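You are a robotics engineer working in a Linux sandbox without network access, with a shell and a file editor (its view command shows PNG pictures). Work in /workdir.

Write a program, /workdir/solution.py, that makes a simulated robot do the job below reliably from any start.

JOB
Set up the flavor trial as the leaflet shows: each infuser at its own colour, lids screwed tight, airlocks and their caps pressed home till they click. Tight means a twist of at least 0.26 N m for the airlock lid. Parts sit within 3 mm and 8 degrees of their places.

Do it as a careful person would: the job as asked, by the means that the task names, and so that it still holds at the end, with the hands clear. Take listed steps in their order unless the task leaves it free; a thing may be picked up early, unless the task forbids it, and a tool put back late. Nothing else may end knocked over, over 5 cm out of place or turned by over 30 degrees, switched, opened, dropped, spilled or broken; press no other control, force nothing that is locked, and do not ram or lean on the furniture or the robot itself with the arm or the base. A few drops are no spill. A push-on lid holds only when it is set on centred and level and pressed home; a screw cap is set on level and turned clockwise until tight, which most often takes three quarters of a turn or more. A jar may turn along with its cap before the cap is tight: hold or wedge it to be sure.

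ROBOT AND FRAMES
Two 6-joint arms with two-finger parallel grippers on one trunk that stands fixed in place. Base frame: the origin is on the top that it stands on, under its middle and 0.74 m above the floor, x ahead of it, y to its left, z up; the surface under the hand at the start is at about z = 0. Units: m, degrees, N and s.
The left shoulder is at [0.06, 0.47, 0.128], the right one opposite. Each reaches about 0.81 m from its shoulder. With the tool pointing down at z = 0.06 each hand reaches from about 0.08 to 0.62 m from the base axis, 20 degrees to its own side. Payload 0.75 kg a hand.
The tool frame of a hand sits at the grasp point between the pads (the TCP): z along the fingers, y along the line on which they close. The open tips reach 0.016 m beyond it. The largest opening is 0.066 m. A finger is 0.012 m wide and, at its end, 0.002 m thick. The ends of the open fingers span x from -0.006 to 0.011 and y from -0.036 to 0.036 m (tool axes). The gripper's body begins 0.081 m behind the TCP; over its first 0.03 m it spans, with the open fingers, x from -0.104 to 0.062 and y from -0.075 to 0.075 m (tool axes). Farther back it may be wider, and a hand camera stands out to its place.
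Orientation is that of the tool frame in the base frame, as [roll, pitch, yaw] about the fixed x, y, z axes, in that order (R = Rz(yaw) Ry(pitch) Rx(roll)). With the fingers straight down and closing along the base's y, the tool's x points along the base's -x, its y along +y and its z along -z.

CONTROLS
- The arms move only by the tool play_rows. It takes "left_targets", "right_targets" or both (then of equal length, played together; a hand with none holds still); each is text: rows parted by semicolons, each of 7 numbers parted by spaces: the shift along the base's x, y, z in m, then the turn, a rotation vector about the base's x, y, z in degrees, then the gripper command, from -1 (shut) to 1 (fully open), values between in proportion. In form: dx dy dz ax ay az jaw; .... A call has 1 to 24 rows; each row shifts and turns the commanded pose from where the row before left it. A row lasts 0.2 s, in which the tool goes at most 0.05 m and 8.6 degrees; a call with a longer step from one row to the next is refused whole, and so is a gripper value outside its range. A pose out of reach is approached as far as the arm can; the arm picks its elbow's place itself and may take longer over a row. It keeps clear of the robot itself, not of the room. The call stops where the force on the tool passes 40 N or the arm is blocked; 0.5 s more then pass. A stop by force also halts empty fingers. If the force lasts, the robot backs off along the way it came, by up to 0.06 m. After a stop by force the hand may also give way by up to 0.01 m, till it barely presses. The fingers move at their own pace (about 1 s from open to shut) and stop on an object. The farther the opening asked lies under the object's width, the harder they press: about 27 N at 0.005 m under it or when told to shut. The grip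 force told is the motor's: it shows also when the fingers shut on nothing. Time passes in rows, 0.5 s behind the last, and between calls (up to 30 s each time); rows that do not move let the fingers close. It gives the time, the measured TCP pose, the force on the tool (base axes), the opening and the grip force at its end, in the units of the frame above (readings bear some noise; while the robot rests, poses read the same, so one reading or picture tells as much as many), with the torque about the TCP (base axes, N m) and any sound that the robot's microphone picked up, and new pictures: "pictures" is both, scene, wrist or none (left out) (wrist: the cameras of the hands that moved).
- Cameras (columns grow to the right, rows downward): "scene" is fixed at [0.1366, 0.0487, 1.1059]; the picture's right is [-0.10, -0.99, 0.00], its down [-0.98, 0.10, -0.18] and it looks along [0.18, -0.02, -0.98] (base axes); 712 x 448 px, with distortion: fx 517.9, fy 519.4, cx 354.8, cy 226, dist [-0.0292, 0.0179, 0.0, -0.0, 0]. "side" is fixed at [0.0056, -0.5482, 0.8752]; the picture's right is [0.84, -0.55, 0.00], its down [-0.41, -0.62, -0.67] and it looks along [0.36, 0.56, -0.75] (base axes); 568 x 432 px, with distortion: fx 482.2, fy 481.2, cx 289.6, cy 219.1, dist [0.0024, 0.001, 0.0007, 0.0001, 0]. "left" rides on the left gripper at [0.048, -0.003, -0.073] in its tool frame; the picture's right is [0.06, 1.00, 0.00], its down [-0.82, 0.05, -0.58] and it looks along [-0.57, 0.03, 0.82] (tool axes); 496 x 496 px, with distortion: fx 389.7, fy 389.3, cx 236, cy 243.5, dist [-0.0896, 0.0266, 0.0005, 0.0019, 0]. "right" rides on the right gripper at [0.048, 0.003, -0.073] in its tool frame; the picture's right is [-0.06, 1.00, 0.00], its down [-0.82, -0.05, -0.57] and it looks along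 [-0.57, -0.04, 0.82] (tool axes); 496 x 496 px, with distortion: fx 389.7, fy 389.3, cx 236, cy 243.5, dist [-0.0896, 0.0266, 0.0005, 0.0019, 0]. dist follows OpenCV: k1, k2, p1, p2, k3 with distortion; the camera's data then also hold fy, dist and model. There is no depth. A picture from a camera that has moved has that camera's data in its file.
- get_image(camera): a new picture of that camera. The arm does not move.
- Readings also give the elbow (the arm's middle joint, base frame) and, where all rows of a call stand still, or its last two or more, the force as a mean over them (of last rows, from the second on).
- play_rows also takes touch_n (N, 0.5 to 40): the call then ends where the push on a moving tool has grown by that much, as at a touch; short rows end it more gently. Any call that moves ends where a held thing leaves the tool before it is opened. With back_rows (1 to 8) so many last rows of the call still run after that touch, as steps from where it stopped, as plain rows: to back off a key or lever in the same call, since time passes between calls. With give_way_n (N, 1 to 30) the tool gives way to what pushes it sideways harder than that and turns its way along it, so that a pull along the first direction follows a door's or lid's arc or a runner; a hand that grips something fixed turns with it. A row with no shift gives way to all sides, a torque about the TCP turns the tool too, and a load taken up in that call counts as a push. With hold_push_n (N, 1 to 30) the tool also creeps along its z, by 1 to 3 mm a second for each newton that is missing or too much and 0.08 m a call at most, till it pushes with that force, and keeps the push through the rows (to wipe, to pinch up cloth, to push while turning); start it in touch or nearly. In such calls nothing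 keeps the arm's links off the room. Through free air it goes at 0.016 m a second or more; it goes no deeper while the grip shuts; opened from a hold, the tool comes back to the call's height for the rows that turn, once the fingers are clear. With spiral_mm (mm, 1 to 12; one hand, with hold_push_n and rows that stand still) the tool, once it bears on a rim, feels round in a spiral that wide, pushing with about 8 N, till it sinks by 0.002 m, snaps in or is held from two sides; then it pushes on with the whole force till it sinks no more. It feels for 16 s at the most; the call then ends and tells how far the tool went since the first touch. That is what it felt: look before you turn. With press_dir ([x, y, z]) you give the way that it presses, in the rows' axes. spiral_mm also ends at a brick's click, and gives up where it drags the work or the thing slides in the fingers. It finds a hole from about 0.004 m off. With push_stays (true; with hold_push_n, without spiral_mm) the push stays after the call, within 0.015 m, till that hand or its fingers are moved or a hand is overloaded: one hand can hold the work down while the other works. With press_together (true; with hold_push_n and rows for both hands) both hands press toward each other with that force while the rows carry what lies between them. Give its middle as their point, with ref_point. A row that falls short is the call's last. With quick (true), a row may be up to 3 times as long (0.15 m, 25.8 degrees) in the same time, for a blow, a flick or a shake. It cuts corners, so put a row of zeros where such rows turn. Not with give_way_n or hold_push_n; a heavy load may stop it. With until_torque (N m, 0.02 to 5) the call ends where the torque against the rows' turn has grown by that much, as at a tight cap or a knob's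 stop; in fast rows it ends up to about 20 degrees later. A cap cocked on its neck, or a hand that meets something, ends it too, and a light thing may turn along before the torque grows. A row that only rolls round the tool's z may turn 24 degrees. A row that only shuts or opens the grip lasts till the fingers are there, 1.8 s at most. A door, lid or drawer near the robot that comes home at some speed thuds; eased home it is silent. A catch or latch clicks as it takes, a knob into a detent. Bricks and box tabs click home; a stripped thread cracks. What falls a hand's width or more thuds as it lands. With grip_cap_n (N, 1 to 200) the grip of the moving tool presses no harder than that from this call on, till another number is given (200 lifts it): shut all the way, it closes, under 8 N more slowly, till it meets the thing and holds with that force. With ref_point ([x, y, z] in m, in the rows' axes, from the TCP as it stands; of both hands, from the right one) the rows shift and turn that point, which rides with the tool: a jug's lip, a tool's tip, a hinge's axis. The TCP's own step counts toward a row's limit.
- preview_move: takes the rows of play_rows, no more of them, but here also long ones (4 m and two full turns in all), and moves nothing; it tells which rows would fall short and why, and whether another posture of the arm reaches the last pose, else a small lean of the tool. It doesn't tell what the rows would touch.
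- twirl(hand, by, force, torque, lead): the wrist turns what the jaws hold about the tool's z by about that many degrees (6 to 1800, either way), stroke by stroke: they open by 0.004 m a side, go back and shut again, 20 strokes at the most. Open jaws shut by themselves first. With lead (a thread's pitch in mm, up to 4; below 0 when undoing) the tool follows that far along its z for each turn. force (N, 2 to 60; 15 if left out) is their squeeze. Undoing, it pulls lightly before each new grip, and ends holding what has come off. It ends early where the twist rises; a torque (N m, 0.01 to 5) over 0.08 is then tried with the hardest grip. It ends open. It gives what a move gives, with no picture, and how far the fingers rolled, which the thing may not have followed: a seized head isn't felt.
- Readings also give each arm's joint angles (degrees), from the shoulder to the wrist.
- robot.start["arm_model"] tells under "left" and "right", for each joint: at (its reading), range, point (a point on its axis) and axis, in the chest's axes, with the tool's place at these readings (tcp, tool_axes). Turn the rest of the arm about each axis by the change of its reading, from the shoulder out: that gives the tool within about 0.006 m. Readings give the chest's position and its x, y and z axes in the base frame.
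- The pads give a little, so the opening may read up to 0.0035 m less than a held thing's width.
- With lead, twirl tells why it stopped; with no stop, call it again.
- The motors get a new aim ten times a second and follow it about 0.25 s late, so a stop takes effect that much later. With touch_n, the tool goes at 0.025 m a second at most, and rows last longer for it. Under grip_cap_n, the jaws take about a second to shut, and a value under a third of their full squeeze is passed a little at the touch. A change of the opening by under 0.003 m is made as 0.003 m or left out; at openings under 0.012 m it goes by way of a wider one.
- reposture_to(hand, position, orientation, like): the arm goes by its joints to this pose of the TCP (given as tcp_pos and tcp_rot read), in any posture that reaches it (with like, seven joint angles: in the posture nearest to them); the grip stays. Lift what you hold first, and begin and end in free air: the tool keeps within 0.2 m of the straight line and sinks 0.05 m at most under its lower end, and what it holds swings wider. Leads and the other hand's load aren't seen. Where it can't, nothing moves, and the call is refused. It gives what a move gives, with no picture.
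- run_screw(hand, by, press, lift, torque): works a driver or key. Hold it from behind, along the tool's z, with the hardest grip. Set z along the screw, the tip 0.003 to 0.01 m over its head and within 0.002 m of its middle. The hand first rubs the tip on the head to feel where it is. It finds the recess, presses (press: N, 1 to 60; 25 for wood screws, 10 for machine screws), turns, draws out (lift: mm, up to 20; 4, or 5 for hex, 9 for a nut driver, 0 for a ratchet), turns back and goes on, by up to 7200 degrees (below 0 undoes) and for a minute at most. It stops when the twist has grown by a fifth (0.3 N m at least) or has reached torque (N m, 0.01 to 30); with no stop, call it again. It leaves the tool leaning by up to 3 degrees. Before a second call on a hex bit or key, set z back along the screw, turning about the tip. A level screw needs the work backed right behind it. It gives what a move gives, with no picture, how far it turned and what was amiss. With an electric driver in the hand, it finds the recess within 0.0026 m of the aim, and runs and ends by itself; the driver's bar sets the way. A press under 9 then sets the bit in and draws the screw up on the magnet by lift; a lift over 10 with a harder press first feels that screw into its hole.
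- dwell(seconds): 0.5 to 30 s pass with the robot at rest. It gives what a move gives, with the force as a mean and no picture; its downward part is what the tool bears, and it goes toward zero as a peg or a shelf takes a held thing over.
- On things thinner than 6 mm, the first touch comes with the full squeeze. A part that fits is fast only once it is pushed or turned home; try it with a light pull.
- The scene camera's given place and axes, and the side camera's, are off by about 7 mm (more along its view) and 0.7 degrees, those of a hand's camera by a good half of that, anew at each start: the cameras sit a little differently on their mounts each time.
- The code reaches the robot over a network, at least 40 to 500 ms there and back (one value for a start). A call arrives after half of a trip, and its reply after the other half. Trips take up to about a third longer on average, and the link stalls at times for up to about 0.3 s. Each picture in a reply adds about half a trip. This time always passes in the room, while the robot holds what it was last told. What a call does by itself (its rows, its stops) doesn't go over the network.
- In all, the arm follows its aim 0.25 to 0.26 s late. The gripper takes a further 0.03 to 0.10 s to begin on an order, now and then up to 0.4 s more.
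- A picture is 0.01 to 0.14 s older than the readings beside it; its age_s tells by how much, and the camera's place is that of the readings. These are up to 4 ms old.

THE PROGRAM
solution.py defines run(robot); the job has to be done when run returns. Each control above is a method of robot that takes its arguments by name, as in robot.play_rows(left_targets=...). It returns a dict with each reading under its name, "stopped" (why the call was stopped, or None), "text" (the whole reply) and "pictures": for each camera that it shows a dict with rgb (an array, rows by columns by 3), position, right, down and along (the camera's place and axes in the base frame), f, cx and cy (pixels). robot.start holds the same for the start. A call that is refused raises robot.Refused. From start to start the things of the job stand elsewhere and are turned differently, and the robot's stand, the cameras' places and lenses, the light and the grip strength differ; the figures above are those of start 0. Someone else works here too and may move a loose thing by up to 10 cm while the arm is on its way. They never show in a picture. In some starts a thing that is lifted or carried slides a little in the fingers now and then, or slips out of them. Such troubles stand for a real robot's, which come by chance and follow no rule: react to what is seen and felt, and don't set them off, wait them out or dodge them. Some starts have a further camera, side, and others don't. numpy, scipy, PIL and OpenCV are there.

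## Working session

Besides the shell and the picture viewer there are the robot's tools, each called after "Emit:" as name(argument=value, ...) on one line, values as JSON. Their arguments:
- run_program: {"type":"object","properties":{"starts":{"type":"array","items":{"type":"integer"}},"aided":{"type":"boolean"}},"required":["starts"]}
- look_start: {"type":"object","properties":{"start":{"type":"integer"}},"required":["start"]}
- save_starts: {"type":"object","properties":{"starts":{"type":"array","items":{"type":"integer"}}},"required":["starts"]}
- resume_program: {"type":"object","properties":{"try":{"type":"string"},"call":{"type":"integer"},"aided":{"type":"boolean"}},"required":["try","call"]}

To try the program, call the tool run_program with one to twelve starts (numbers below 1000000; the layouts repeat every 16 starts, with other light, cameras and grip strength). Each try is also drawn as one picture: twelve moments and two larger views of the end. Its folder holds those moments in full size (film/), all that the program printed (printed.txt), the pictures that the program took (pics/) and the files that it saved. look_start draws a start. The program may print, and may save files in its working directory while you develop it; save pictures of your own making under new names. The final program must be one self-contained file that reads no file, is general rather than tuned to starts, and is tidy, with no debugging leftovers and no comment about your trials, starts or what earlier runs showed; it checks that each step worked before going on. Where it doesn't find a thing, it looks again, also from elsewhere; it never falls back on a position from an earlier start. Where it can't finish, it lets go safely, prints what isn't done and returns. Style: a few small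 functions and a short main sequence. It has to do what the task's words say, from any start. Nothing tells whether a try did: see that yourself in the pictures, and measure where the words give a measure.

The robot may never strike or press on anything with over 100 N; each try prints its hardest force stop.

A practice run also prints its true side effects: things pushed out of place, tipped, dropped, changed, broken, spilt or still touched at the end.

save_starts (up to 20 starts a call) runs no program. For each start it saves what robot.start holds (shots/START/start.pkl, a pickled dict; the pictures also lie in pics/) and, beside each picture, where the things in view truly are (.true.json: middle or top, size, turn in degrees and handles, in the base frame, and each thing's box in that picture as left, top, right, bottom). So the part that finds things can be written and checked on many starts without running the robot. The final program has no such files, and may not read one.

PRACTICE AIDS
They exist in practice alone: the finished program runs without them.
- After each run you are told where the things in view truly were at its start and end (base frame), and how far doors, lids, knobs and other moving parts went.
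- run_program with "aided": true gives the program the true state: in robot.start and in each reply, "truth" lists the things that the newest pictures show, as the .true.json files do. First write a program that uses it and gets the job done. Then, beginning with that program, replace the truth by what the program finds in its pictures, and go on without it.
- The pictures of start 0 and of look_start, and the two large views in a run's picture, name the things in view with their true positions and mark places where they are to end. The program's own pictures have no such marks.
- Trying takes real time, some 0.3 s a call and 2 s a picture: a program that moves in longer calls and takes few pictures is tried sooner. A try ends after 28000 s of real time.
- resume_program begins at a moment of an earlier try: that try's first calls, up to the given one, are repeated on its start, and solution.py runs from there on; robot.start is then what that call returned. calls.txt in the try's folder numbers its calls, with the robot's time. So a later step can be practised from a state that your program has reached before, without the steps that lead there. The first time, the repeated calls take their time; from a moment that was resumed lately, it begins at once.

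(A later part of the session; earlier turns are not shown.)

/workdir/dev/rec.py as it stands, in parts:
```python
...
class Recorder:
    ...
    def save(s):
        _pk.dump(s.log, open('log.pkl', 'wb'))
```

```bash
cd /workdir && ls runs/075_start336 runs/075_start336/film && cat runs/075_start336/printed.txt | head -20
```

```text
runs/075_start336:
calls.txt
film
film.png
pics
printed.txt
solution.py

runs/075_start336/film:
00_0s.png
01_47s.png
02_127s.png
03_222s.png
04_338s.png
05_571s.png
06_704s.png
07_968s.png
08_1091s.png
09_1343s.png
10_1832s.png
11_2009s.png
Trying again: the jar is not where it was
Trying again: the jar is not where it was
Trying again: the lid is not where it was
The flavor trial is set up.
```

View /workdir/runs/075_start346/film.png

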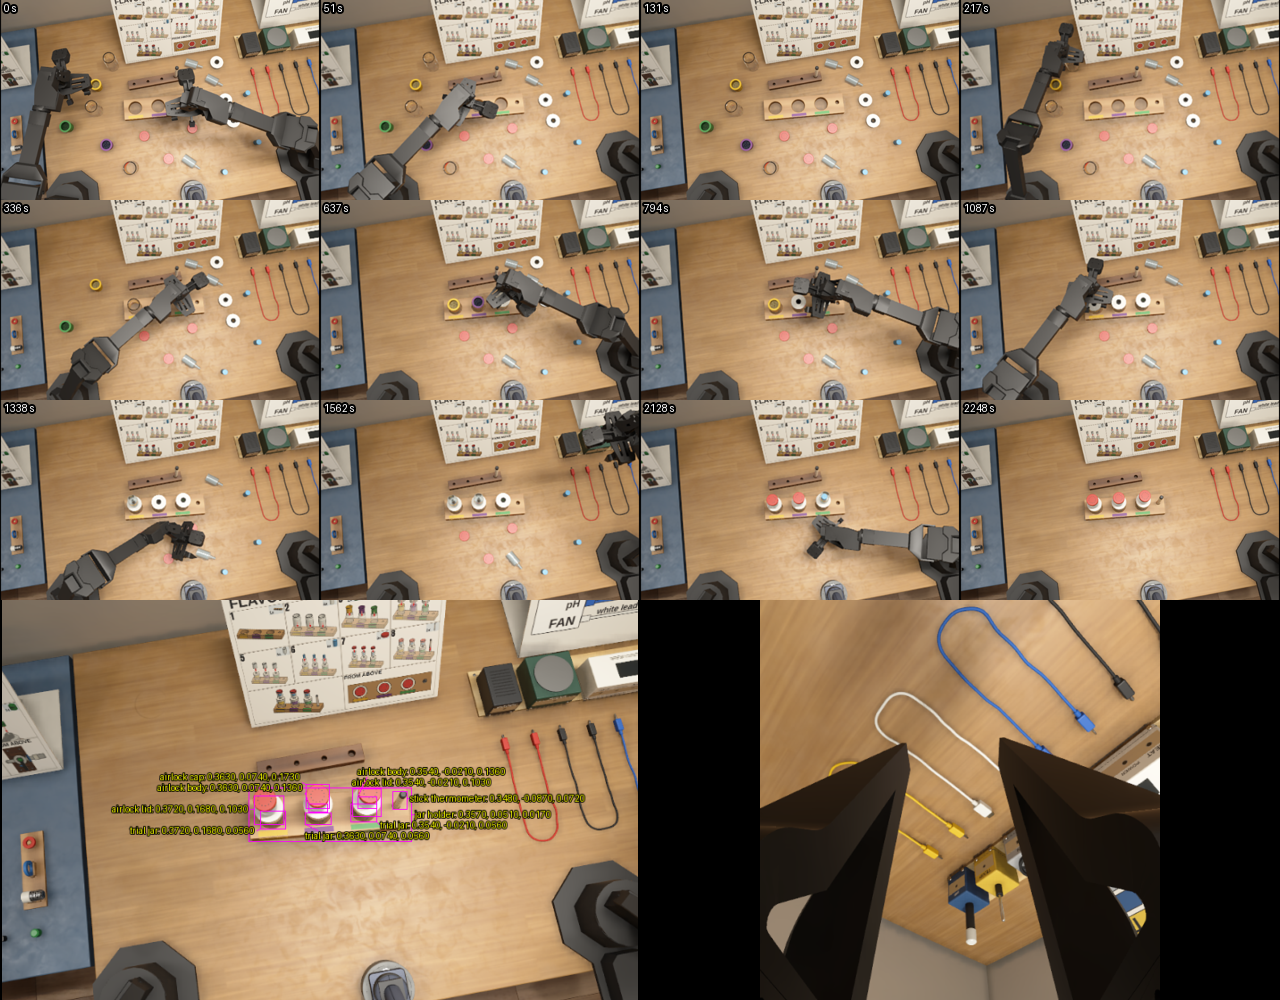

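```bash
cd /workdir && head -c 1500 runs/075_start336/calls.txt; echo; for s in $(seq 336 347); do f=runs/075_start$s/calls.txt; echo "$s snap=$(grep -c -i -E 'snap|click' $f) thud=$(grep -c -i thud $f) crack=$(grep -c -i crack $f) stop=$(grep -c -i stop $f)"; done
timeout 100 python3 - <<'E'
from PIL import Image, ImageDraw
import glob
ims=[]
for s in range(336,348):
    f=sorted(glob.glob(f'/workdir/runs/075_start{s}/film/11_*.png'))[0]
    im=Image.open(f).convert('RGB'); print(s, im.size)
    d=ImageDraw.Draw(im); d.text((5,5),str(s),fill=(255,0,0))
    ims.append(im.resize((600,378)))
M=Image.new('RGB',(1800,378*4))
for i,im in enumerate(ims): M.paste(im,(600*(i%3),378*(i//3)))
M.save('/workdir/v/end075.png')
E
```

```text
1 5.2 s play_rows
2 6.4 s reposture_to
3 10.6 s play_rows
4 11.7 s reposture_to
5 12.1 s get_image
6 24.7 s play_rows
7 25.8 s play_rows
8 26.2 s get_image
9 29.3 s play_rows
10 30.4 s play_rows
11 30.9 s get_image
12 35.5 s play_rows
13 36.6 s play_rows
14 37.1 s get_image
15 40.3 s play_rows
16 41.5 s play_rows
17 41.9 s get_image
18 45.9 s play_rows
19 47.1 s play_rows
20 47.5 s get_image
21 53.0 s play_rows
22 54.1 s play_rows
23 54.5 s get_image
24 58.8 s play_rows
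25 60.0 s play_rows
26 60.4 s get_image
27 66.7 s play_rows
28 69.2 s play_rows
29 70.4 s reposture_to
30 76.2 s play_rows
31 77.3 s play_rows
32 78.5 s play_rows
33 78.9 s get_image
34 82.7 s play_rows
35 83.8 s play_rows
36 84.3 s get_image
37 89.0 s play_rows
38 90.2 s play_rows
39 90.6 s get_image
40 94.0 s play_rows
41 95.2 s play_rows
42 95.6 s get_image
43 99.8 s play_rows
44 101.0 s play_rows
45 101.4 s get_image
46 106.9 s play_rows
47 108.2 s play_rows
48 108.6 s get_image
49 113.9 s play_rows
50 115.1 s play_rows
51 115.5 s get_image
52 122.0 s play_rows
53 125.0 s play_rows
54 126.1 s reposture_to
55 126.5 s get_image
56 137.1 s play_rows
57 138.5 s play_rows
58 139.6 s play_rows
59 140.1 s get_image
60 146.2 s play_rows
61 147.4 s reposture_to
62 151.1 s play_rows
63 152.3 s play_rows
64 152.7 s get_image
65 158.2 s play_rows
66 159.3 s reposture_to
67 165.1 s play_rows
68 167.6 s play_rows
69 168.8 s play_rows
70 169.2 s get_image
71 175.1 s play_rows
72 176.2 s play_rows
73 176.7 s get_image
74 
336 snap=0 thud=0 crack=0 stop=0
337 snap=0 thud=0 crack=0 stop=0
338 snap=0 thud=0 crack=0 stop=0
339 snap=0 thud=0 crack=0 stop=0
340 snap=0 thud=0 crack=0 stop=0
341 snap=0 thud=0 crack=0 stop=0
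342 snap=0 thud=0 crack=0 stop=0
343 snap=0 thud=0 crack=0 stop=0
344 snap=0 thud=0 crack=0 stop=0
345 snap=0 thud=0 crack=0 stop=0
346 snap=0 thud=0 crack=0 stop=0
347 snap=0 thud=0 crack=0 stop=0
336 (640, 400)
337 (640, 400)
338 (640, 400)
339 (640, 400)
340 (640, 400)
341 (640, 400)
342 (640, 400)
343 (640, 400)
344 (640, 400)
345 (640, 400)
346 (640, 400)
347 (640, 400)
```

View /workdir/v/end075.png

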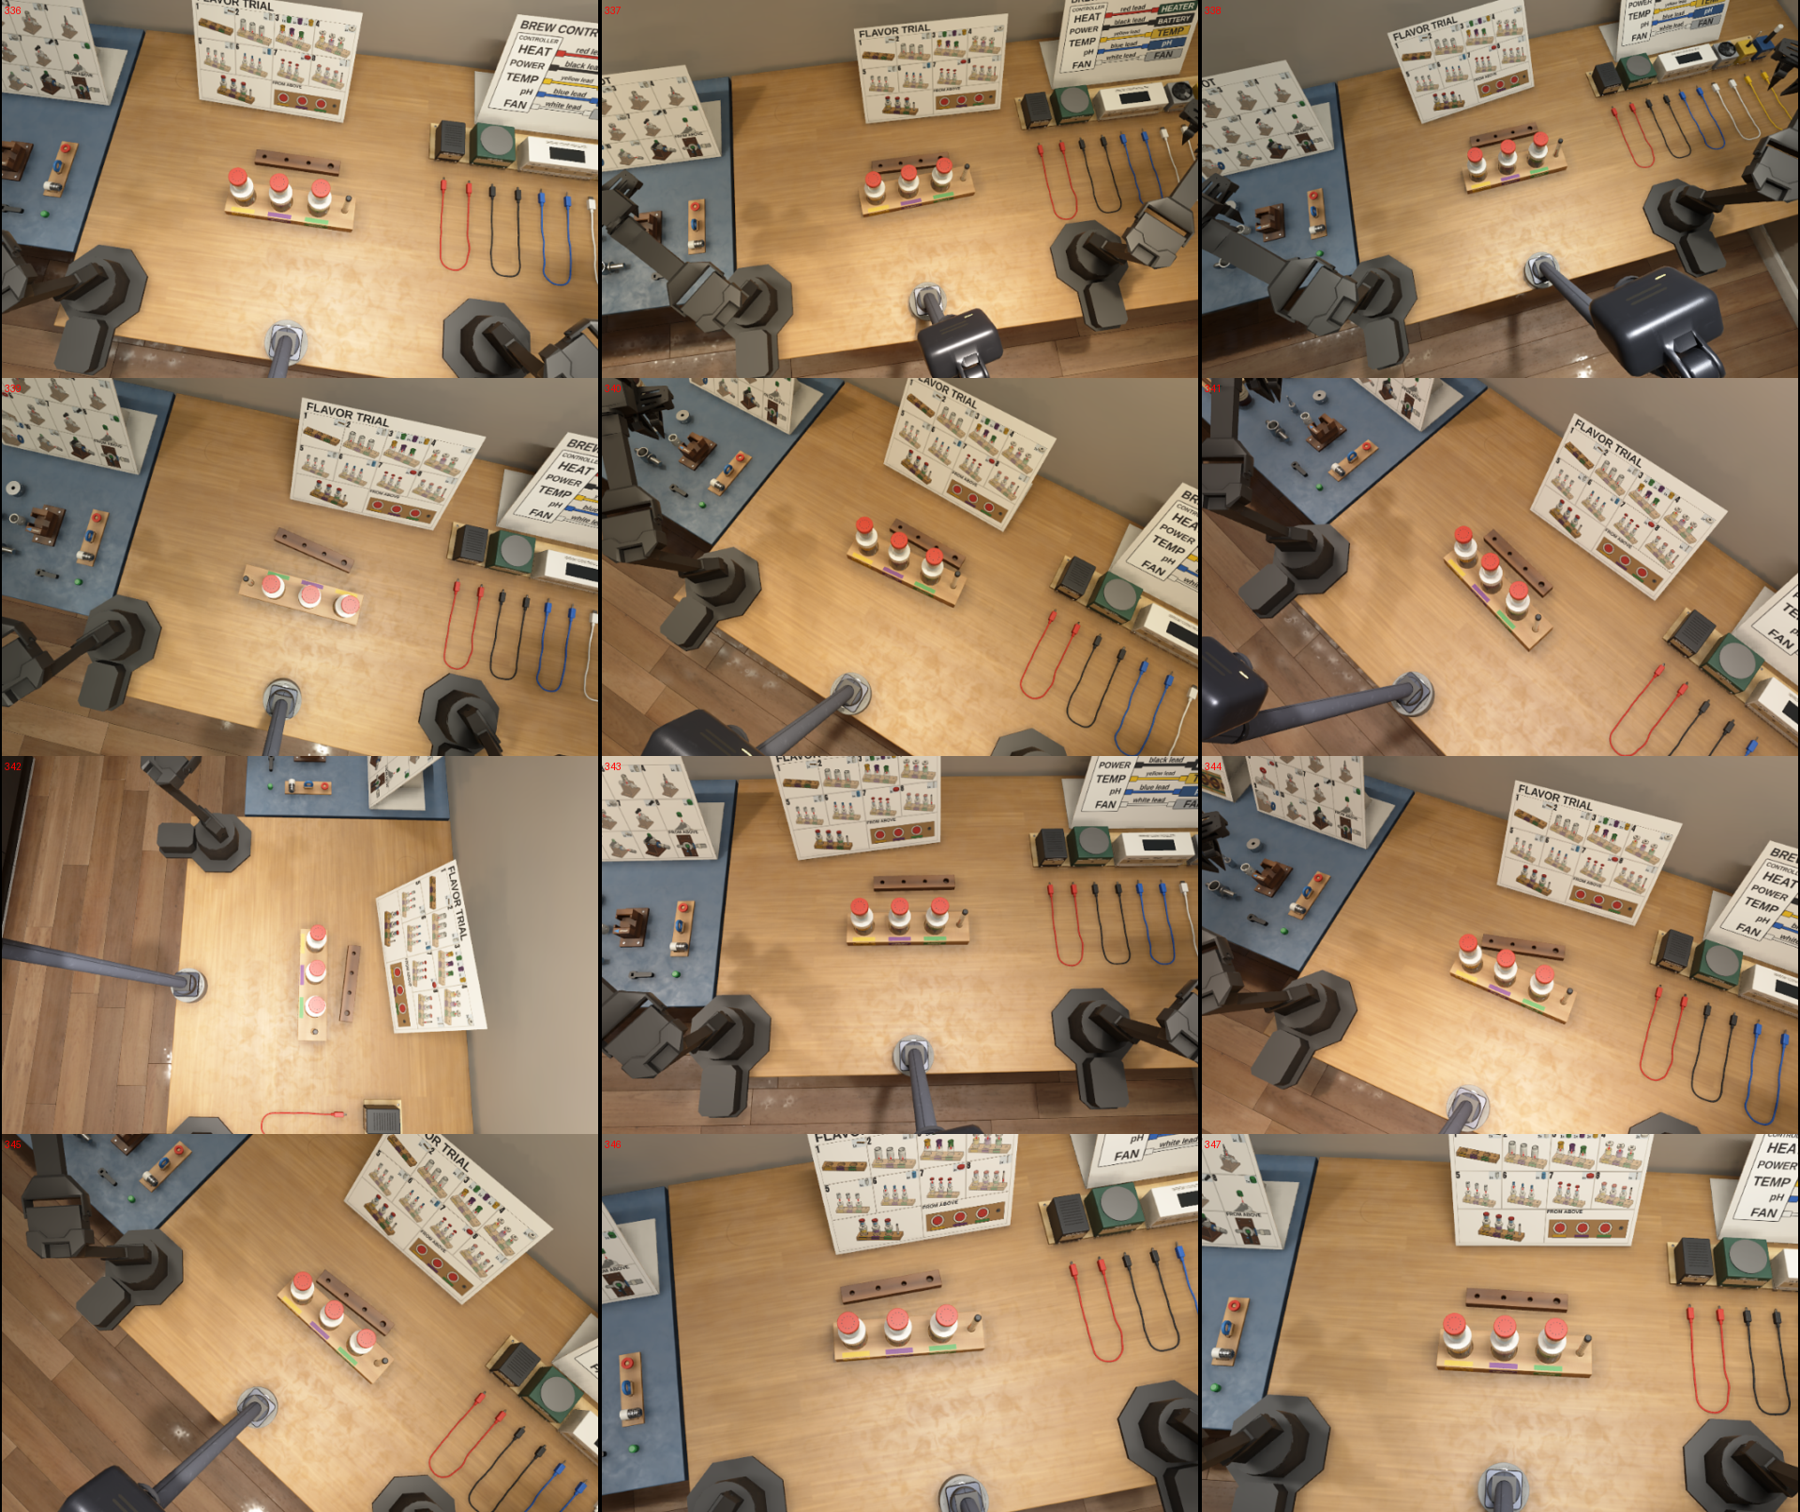

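```bash
cd /workdir; cat dev/pm2.py; for s in 336 340 346 337 342 344; do echo "== $s"; ls runs/075_start$s/pics | grep -v json | grep scene | tr '\n' ' '; echo; done; grep -n -E "^(BELL|BODY|CUP|CAP|LID|JAR|INFUSER|THERMO)" src/17_parts.py
```

```text
import sys, cv2, numpy as np, glob
run, names, cols, size = sys.argv[1], sys.argv[2].split(','), int(sys.argv[3]), int(sys.argv[4])
ims=[]
for n in names:
    f=glob.glob('runs/%s/pics/%03d_*.png'%(run,int(n)))[0]; im=cv2.imread(f)
    if im.shape[0]==im.shape[1]: im=im[::-1,::-1]
    h,w=im.shape[:2]; k=size/max(h,w); im=cv2.resize(im,None,fx=k,fy=k,interpolation=cv2.INTER_AREA)
    o=np.zeros((size,size,3),np.uint8); o[:im.shape[0],:im.shape[1]]=im
    cv2.putText(o,f.split('/')[-1][:-4],(3,14),0,.5,(0,255,255),1); ims.append(o)
while len(ims)%cols: ims.append(0*ims[0])
cv2.imwrite('v/a.png',np.vstack([np.hstack(ims[i:i+cols]) for i in range(0,len(ims),cols)]))
== 336
000_scene.png 007_scene.png 073_scene.png 104_scene.png 188_scene.png 189_scene.png 205_scene.png 206_scene.png 588_scene.png 589_scene.png 
== 340
000_scene.png 007_scene.png 073_scene.png 109_scene.png 203_scene.png 204_scene.png 219_scene.png 220_scene.png 
== 346
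000_scene.png 008_scene.png 074_scene.png 843_scene.png 857_scene.png 
== 337
000_scene.png 008_scene.png 072_scene.png 806_scene.png 807_scene.png 
== 342
000_scene.png 006_scene.png 067_scene.png 103_scene.png 950_scene.png 951_scene.png 
== 344
000_scene.png 008_scene.png 071_scene.png 315_scene.png 316_scene.png 
67:JAR = Kind("jar", ((0.0263, 0.008, 0.075),), ((0.0212, 0.0955), (0.0241, 0.0955), (0.0243, 0.005)),
69:INFUSER = Kind("infuser", ((0.0195, 0, 0.044), (0.0239, 0.044, 0.047)), ((0.0195, 0), (0.0239, 0.044), (0.0239, 0.047), (0.0172, 0.047)),
71:LID = Kind("lid", ((0.0282, 0, 0.0172), (0.0098, 0.0172, 0.022)),
74:BODY = Kind("airlock body", ((0.0175, 0.025, 0.078), (0.0036, 0.001, 0.015)), ((0.0175, 0.025), (0.0175, 0.078)),
76:BELL = Kind("airlock bell", ((0.0103, 0, 0.0375),), ((0.0103, 0), (0.0068, 0), (0.0103, 0.0375)),
78:CAP = Kind("airlock cap", ((0.021, 0, 0.0113),), ((0.0213, 0), (0.019, 0), (0.0207, 0.0113)),
80:THERMOMETER = Kind("thermometer", ((0.007, 0.002, 0.126),), ((0.007, 0.002), (0.007, 0.028), (0.007, 0.118), (0.007, 0.126), (0.005, 0.128)),
84:CUP = replace(BODY, walls=((0.018, 0.025, 0.078),), rings=((0.018, 0.078), (0.0166, 0.078)), least=0.14, glass=True)
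```

```bash
cd /workdir && cat src/33_bench.py
```

```text
# ---------------------------------------------------------------- the bench

class Bench:
    """What is known of the table: the things of the job, and all else that the arms must keep clear of."""

    def __init__(self, robot):
        self.robot, self.arms = robot, [Arm(robot, "left"), Arm(robot, "right")]
        self.holder, self.rack, self.thermometer = Thing(HOLDER, "edges"), Thing(RACK, "brown"), Thing(THERMOMETER, "white")
        looks = {LID: ["white"] * 3, INFUSER: FLAVOURS, CAP: ["red"] * 3, BODY: ["white"] * 3, BELL: ["blue"] * 3, JAR: ["thin line"] * 3}
        self.parts = [Thing(kind, look) for kind in looks for look in looks[kind]] + [self.thermometer]
        self.camera_error, self.clutter, self.bare, self.tags, self.tried = np.eye(4), None, None, np.zeros((WELL, 2)), []

    def things(self):
        held = [arm.held for arm in self.arms]
        return [thing for thing in [self.holder, self.rack, *self.parts] if thing.pose is not None and thing not in held]

    def stack(self, slot):
        return [part for part in self.parts if part.slot == slot and slot is not None]

    def place(self, kind, slot):
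        return shift(*apply(self.holder.pose, [*SLOTS[slot], kind.seat]))

    def foresee(self, kind):
        """The bench as it will be when the parts of a kind are due."""
        later, earlier = copy(self), ORDER[:ORDER.index(kind)]
        later.parts = [part for part in self.parts if part.kind not in earlier]
        later.parts += [Thing(each, "", self.place(each, slot), slot) for each in earlier for slot in range(WELL)]
        return later

    def overview(self):
        """The picture of the fixed camera, with the arms out of the way."""
        for arm in self.arms:
            self.park(arm)
        view = View(self.robot.get_image(camera="scene")["pictures"]["scene"])
        view.pose = self.camera_error @ view.pose
        return view

    def survey(self):
        """Finds the holder, the rack and the loose parts with the fixed camera."""
        view = whole = self.overview()
        seen = from_above(view, 0)[1]
        for block in (self.holder, self.rack):
            if block.pose is None:
                block.pose = fit(view, block.kind.edges, spot(view, block)[1], spread(4, 4, 0.1, 0.01, 0.01, 2)).pose
            view = view.without([block], 3)
        self.tags += tag_tints(whole, self.holder.pose)
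        for part in self.parts:
            if part.kind in FOOTPRINTS:
                part.likeness, part.pose = spot(view, part)
                view = view.without([part], 2)
        self.bare = whole.without([part for part in self.parts if part.pose is not None])
        clutter = clutter_in(from_above(view, 0)[0], ~seen)
        inward, outward = (cv2.distanceTransform(np.uint8(area), cv2.DIST_L2, 5) for area in (clutter & seen, 1 - clutter))
        self.clutter = CELL * (inward - outward)

    def lookouts(self):
        """Pictures to search in, with what is known blanked out, each with an earlier one to compare it with, if there is one."""
        view = self.overview()
        yield view.without([part for part in self.things() if part in self.parts], 3), self.bare
        yield view.without(self.things(), 3), None
        for x, y in product((0.15, 0.3, 0.45), (0.1, -0.1, 0.3, -0.3)):
            yield self.glance(np.array([x, y, 0])).without(self.things(), 3), None

    def search(self, part):
        """Finds a part that has gone missing, whichever way up it is."""
        for view, before in self.lookouts():
            tried = [old.middle()[:2, 3] for old in self.tried if old.kind is part.kind]
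            doubt = (self.clutter >= 0) + sum(0.5 * (norm(TABLE[..., :2] - at) < 0.025) for at in tried)
            spots = [spot(view, part, fallen, before, doubt) for fallen in {part.kind not in FOOTPRINTS, True}]
            for likeness, pose in sorted(spots, key=lambda found: -found[0]):
                if likeness > 0.25:
                    self.tried.append(replace(part, pose=pose))
                    if self.inspect(part, pose, tumbled=before is not None):
                        return
        self.tried.clear()
        raise Mishap(f"the {part.kind.name} is not found")

    def check_holder(self):
        """Finds the holder anew if it has been moved."""
        holder, seated, view = self.holder, [part for part in self.parts if part.slot is not None], self.overview()
        fits = [refit(view.without(seated), HOLDER, holder.pose, reach) for reach in (3, 12)] + [refit(view, HOLDER, spot(view, holder)[1], 4)]
        found = max(fits, key=lambda f: f.match)
        if found.match > HOLDER.least and (apart(found.pose, holder.pose) > 0.003 or angle_between(found.pose, holder.pose) > DEG):
            moved = on_table(found.pose) @ inv(holder.pose)
            for thing in (holder, *seated):
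                thing.pose = moved @ thing.pose

    def solids(self, ignore=()):
        """The obstacles as upright boxes with round corners: from the base frame to theirs, then half sizes and corner radius."""
        solids = [(thing.middle(), *thing.kind.half, thing.kind.height / 2, thing.kind.radius) for thing in self.things() if thing not in ignore]
        solids += [(shift(-0.01), 0, 0, 1.0, 0.035), (shift(), 0.04, 0.04, 0.03, 0.005)]
        if self.thermometer.pose is None and not any(arm.held is self.thermometer for arm in self.arms):
            solids.append((self.rack.pose, *RACK.half, 0.135, 0))
        return inv([s[0] for s in solids]), np.array([s[1:] for s in solids])

    def room(self, balls, solids, floor=0.0):
        """The least distance from any of the balls to an obstacle or the floor. An overlap counts more the deeper under a top it is."""
        (points, radii), (frames, sizes) = balls, solids
        beyond = abs(apply(frames, points)) - sizes[:, None, :3]
        gaps = box_distance(box_distance(beyond[..., 0], beyond[..., 1]) - sizes[:, None, 3], beyond[..., 2]) - radii
        gaps *= 1 + (gaps < 0) * np.maximum(-beyond[..., 2], 0) / 0.03
        inward = cv2.remap(self.clutter, np.float32((points[None, :, 1::-1] - TABLE[0, 0, 1::-1]) / CELL), None, cv2.INTER_LINEAR,
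                           borderMode=cv2.BORDER_REPLICATE)[0]
        z = points[:, 2]
        clutter = np.max([-inward, (z - 0.05 - 2 * inward) / np.sqrt(5), z - 0.3], 0)
        return min(gaps.min(), (np.minimum(clutter, z - floor) - radii).min())

    def park(self, arm):
        if not arm.parked:
            outward = -arm.sign * np.pi / 4
            up = arm.climb(0.3, arm.forward(arm.aim))
            rest = shift(*arm.shoulder[:2]) @ spin(outward) @ shift(0.26, 0, 0.33) @ leaning(0)
            arm.play(up[1:] + arm.swing(arm.joints(rest), up[-1]))
            arm.anchor()
            arm.parked = True

    def travel(self, arm, goal):
        """Brings the tool to a pose: up, across at the lowest level that keeps clear, and down."""
        self.park(self.arms[arm is self.arms[0]])
        load = None if arm.held is None else apply(inv(arm.grasp), arm.held.kind.outline())
        solids, above, ways = self.solids(), shift(z=0.015) @ goal, []
        for level in np.arange(0.04, 0.35, 0.025):
            up, down = arm.climb(level, arm.forward(arm.aim)), arm.climb(level, above)[::-1]
            across = arm.swing(down[0], up[-1])
            room = min(self.room(arm.balls(arm.forward(q), arm.opening, load), solids) for q in [up[-1], *across])
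            ways.append((room - 0.02 * level, up[1:] + across + down[1:]))
            if room > 0.025:
                break
        arm.go(max(ways, key=lambda way: way[0])[1])
        arm.aim = arm.q
        arm.go(arm.line(goal))

    def glance(self, point, distance=0.33, along=UP):
        """A wide view of a point on the table, from the hand and the side that have it easiest, and best along a given line."""
        solids, options = self.solids(), []
        for arm, turn, farther in product(self.arms, DEG * np.array([0, -45, 45, -90, 90, 180]), (0, 0.07)):
            heading, far = bearing(point - arm.shoulder) + turn, distance + farther
            wanted = shift(*point[:2], 0.82 * far) @ spin(heading) @ shift(0.048 - 0.57 * far) @ leaning(0)
            pose = arm.raised(wanted, 0)
            cost = work_cost(self, arm, [pose], WIDEST, solids) + abs(turn) + 3 * abs(pose[:3, 1] @ along)
            options.append((cost + 50 * (apart(pose, wanted) + farther), arm, pose))
        _, arm, pose = min(options, key=lambda option: option[0])
        arm.opening = WIDEST
        self.travel(arm, pose)
        return arm.view()

    def find_thermometer(self):
        """It stands in one end of the rack, unless it has fallen."""
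        view = self.glance(self.rack.pose[:3, 3])
        self.refine(view, [self.rack])
        found = max((fit(view, THERMOMETER.edges, shift(*apply(self.rack.pose, [x, 0, 0.003])), spread(3, 3, 1.5, 1, 1, 0.1))
                     for x in (-0.0895, 0.0895)), key=lambda f: f.match)
        self.thermometer.pose = found.pose if found.match > 0.7 * THERMOMETER.least else None

    def refine(self, view, things):
        """Betters the poses of things that happen to be in plain sight."""
        for thing in things:
            if view.lay(thing.kind.edges((inv(thing.pose) @ view.pose)[:3, 3]), thing.pose)[2].mean() > 0.4:
                found = refit(view, thing.kind, thing.pose, 4, draws=1500)
                if found.match > thing.kind.least + 0.15 and found.seen > 0.4:
                    thing.pose = found.pose

    def inspect(self, part, pose, tumbled=False):
        """Finds out from above which way a part lies: if it has tumbled, also on or against other things. Tells whether it is there."""
        kind, part.pose = part.kind, pose
        at = shift(*part.middle()[:2, 3]) @ spin(bearing(pose[:3, 2]))
        view = self.glance(at[:3, 3], 0.12 + 1.2 * max(kind.height, 2 * kind.radius), pose[:3, 2] * (kind.height < 2 * kind.radius))
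        clear = view.without([other for other in self.parts if other is not part and other.pose is not None], 1)
        for tilts, fitter, reach in [(kind.tilts, refit, 10)] + [(range(0, 181, 30), fit_tipped, 12)] * tumbled:
            fits = [(shape, fitter(clear, shape, guess, reach)) for shape, guess in ways_to_lie(kind, at, tilts)]
            shape, best = max(fits, key=lambda pair: pair[1].evidence(kind.least))
            if (found := refit(view, shape, best.pose, 2)).match >= shape.least:
                break
        if not has_colour(view, replace(part, pose=found.pose)):
            found.match = 0
        return self.accept(view, part, found, shape.least)

    def examine(self, view, part, reach, either_way=False):
        """Measures a loose part from close by. Tells whether it is there. A jar on its side shows only faint edges."""
        shape = replace(JAR, least=0.25) if part.kind is JAR and askew(part.pose) else CLOSE_UP.get(part.kind, part.kind)
        found = refit(view, shape, part.pose, reach)
        if found.match < shape.least:
            nearer = [other for other in self.things() if other in self.parts and view.distance_to(other) < view.distance_to(part)]
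            view = view.without(nearer, 5)
            found = refit(view, shape, part.pose, reach)
        if found.match < shape.least and (tipped := fit_tipped(view, shape, part.pose)).match > shape.least + 0.1:
            found = tipped
        if either_way and not shape.glass:
            other = refit(view, shape, shape.turned_over(found.pose), reach)
            found = other if other.evidence(0.7 * shape.least) > 1.1 * abs(found.evidence(0.7 * shape.least)) else found
        return self.accept(view, part, found, shape.least)

    def accept(self, view, part, found, least):
        """Takes a fit as the part's pose if it is good enough, and measures the neighbours too."""
        if found.match < least or found.seen < 0.4:
            part.slot = part.pose = None
            return False
        part.pose = found.pose
        loose = [thing for thing in self.things() if thing not in (part, self.holder) and thing.slot is None]
        self.refine(view.without([part]), [thing for thing in loose if apart(thing.middle(), part.middle()) < 0.09 + thing.kind.half[0]])
        return True


def box_distance(a, b):
    return np.hypot(np.maximum(a, 0), np.maximum(b, 0)) + np.minimum(np.maximum(a, b), 0)


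def refit(view, kind, pose, reach, draws=4000):
    """Fits a thing that rests on something, within about reach mm of a pose."""
    if kind in (HOLDER, RACK):
        sigma = spread(reach, reach, 1.5, 0.1, 0.1, reach / 4)
    else:
        sigma = spread(reach, reach, 2, 0.3, 0.3, 0.01) if abs(pose[2, 2]) > 0.9 else spread(2, reach, reach, reach, 3, 0.01)
    return fit(view, kind.edges, pose, sigma, UP * kind.height / 2, draws)


def fit_tipped(view, kind, pose, reach=4):
    """Fits a part that may be raised or propped up on one side."""
    return fit(view, kind.edges, shift(z=reach * MM) @ pose, spread(reach, reach, reach, 10, 10, 0.01), UP * kind.height / 2)


def ways_to_lie(kind, at, tilts):
    """The poses of a part at a place, at these tilts and all turns, each with the shape to look for."""
    for tilt in tilts:
        shape = FALLEN_JAR if kind is JAR and tilt % 180 else replace(kind, least=max(kind.least, 0.36))
        yield from ((shape, resting(kind, at @ spin(turn * DEG), tilt)) for turn in range(0, 360, 30 if tilt % 180 else 360))
```

```bash
cd /workdir && timeout 100 python3 dev/pm2.py 075_start336 104,186,187,188,203,204,205,206,586,587,588,589 4 450 && cp v/a.png v/b.png && timeout 100 python3 dev/pm2.py 075_start340 109,201,202,203,217,218,219,220 4 450
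```

```text
Traceback (most recent call last):
  File "/workdir/dev/pm2.py", line 5, in <module>
    f=glob.glob('runs/%s/pics/%03d_*.png'%(run,int(n)))[0]; im=cv2.imread(f)
      ~~~~~~~~~~~~~~~~~~~~~~~~~~~~~~~~~~~~~~~~~~~~~~~~~^^^
IndexError: list index out of range
```

View /workdir/v/b.png

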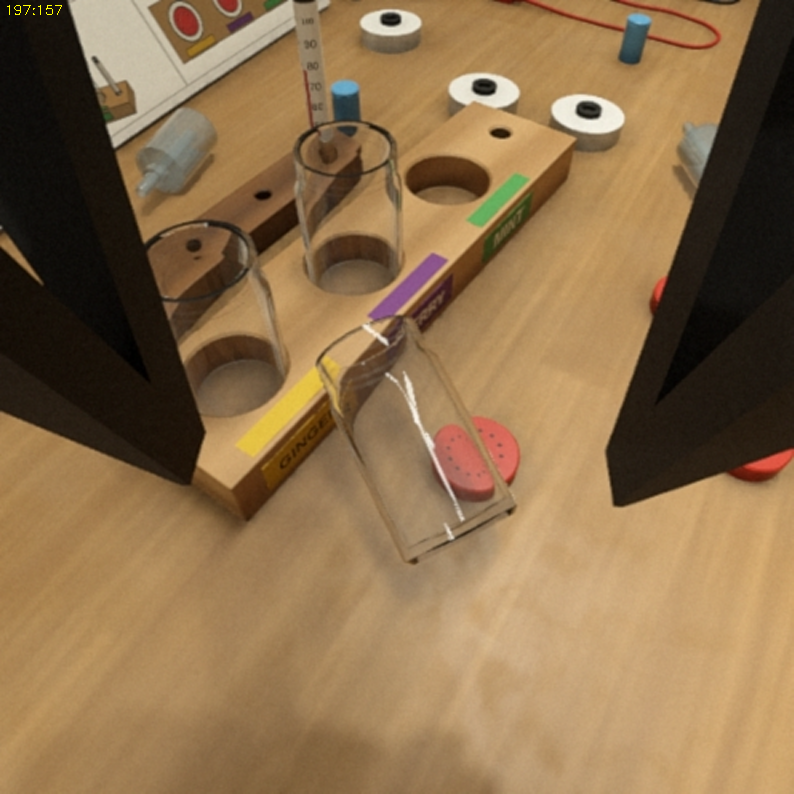

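```bash
cd /workdir && cat > dev/around.py <<'E'
import sys, glob, os, subprocess
run, marks = sys.argv[1], [int(m) for m in sys.argv[2].split(',')]
nums = sorted({int(os.path.basename(f).split('_')[0]) for f in glob.glob(f'runs/{run}/pics/*.png')})
out = []
for m in marks:
    i = nums.index(m); out += nums[i-2:i+1] + [nums[i+2]]
print(out)
subprocess.run(['python3','dev/pm2.py',run,','.join(map(str,out)),'4','450'])
E
timeout 100 python3 dev/around.py 075_start336 188,205,588 && cp v/a.png v/b.png; timeout 100 python3 dev/around.py 075_start340 203,219
```

```text
[176, 183, 188, 192, 192, 197, 205, 210, 570, 581, 588, 592]
[187, 195, 203, 207, 207, 212, 219, 224]
```

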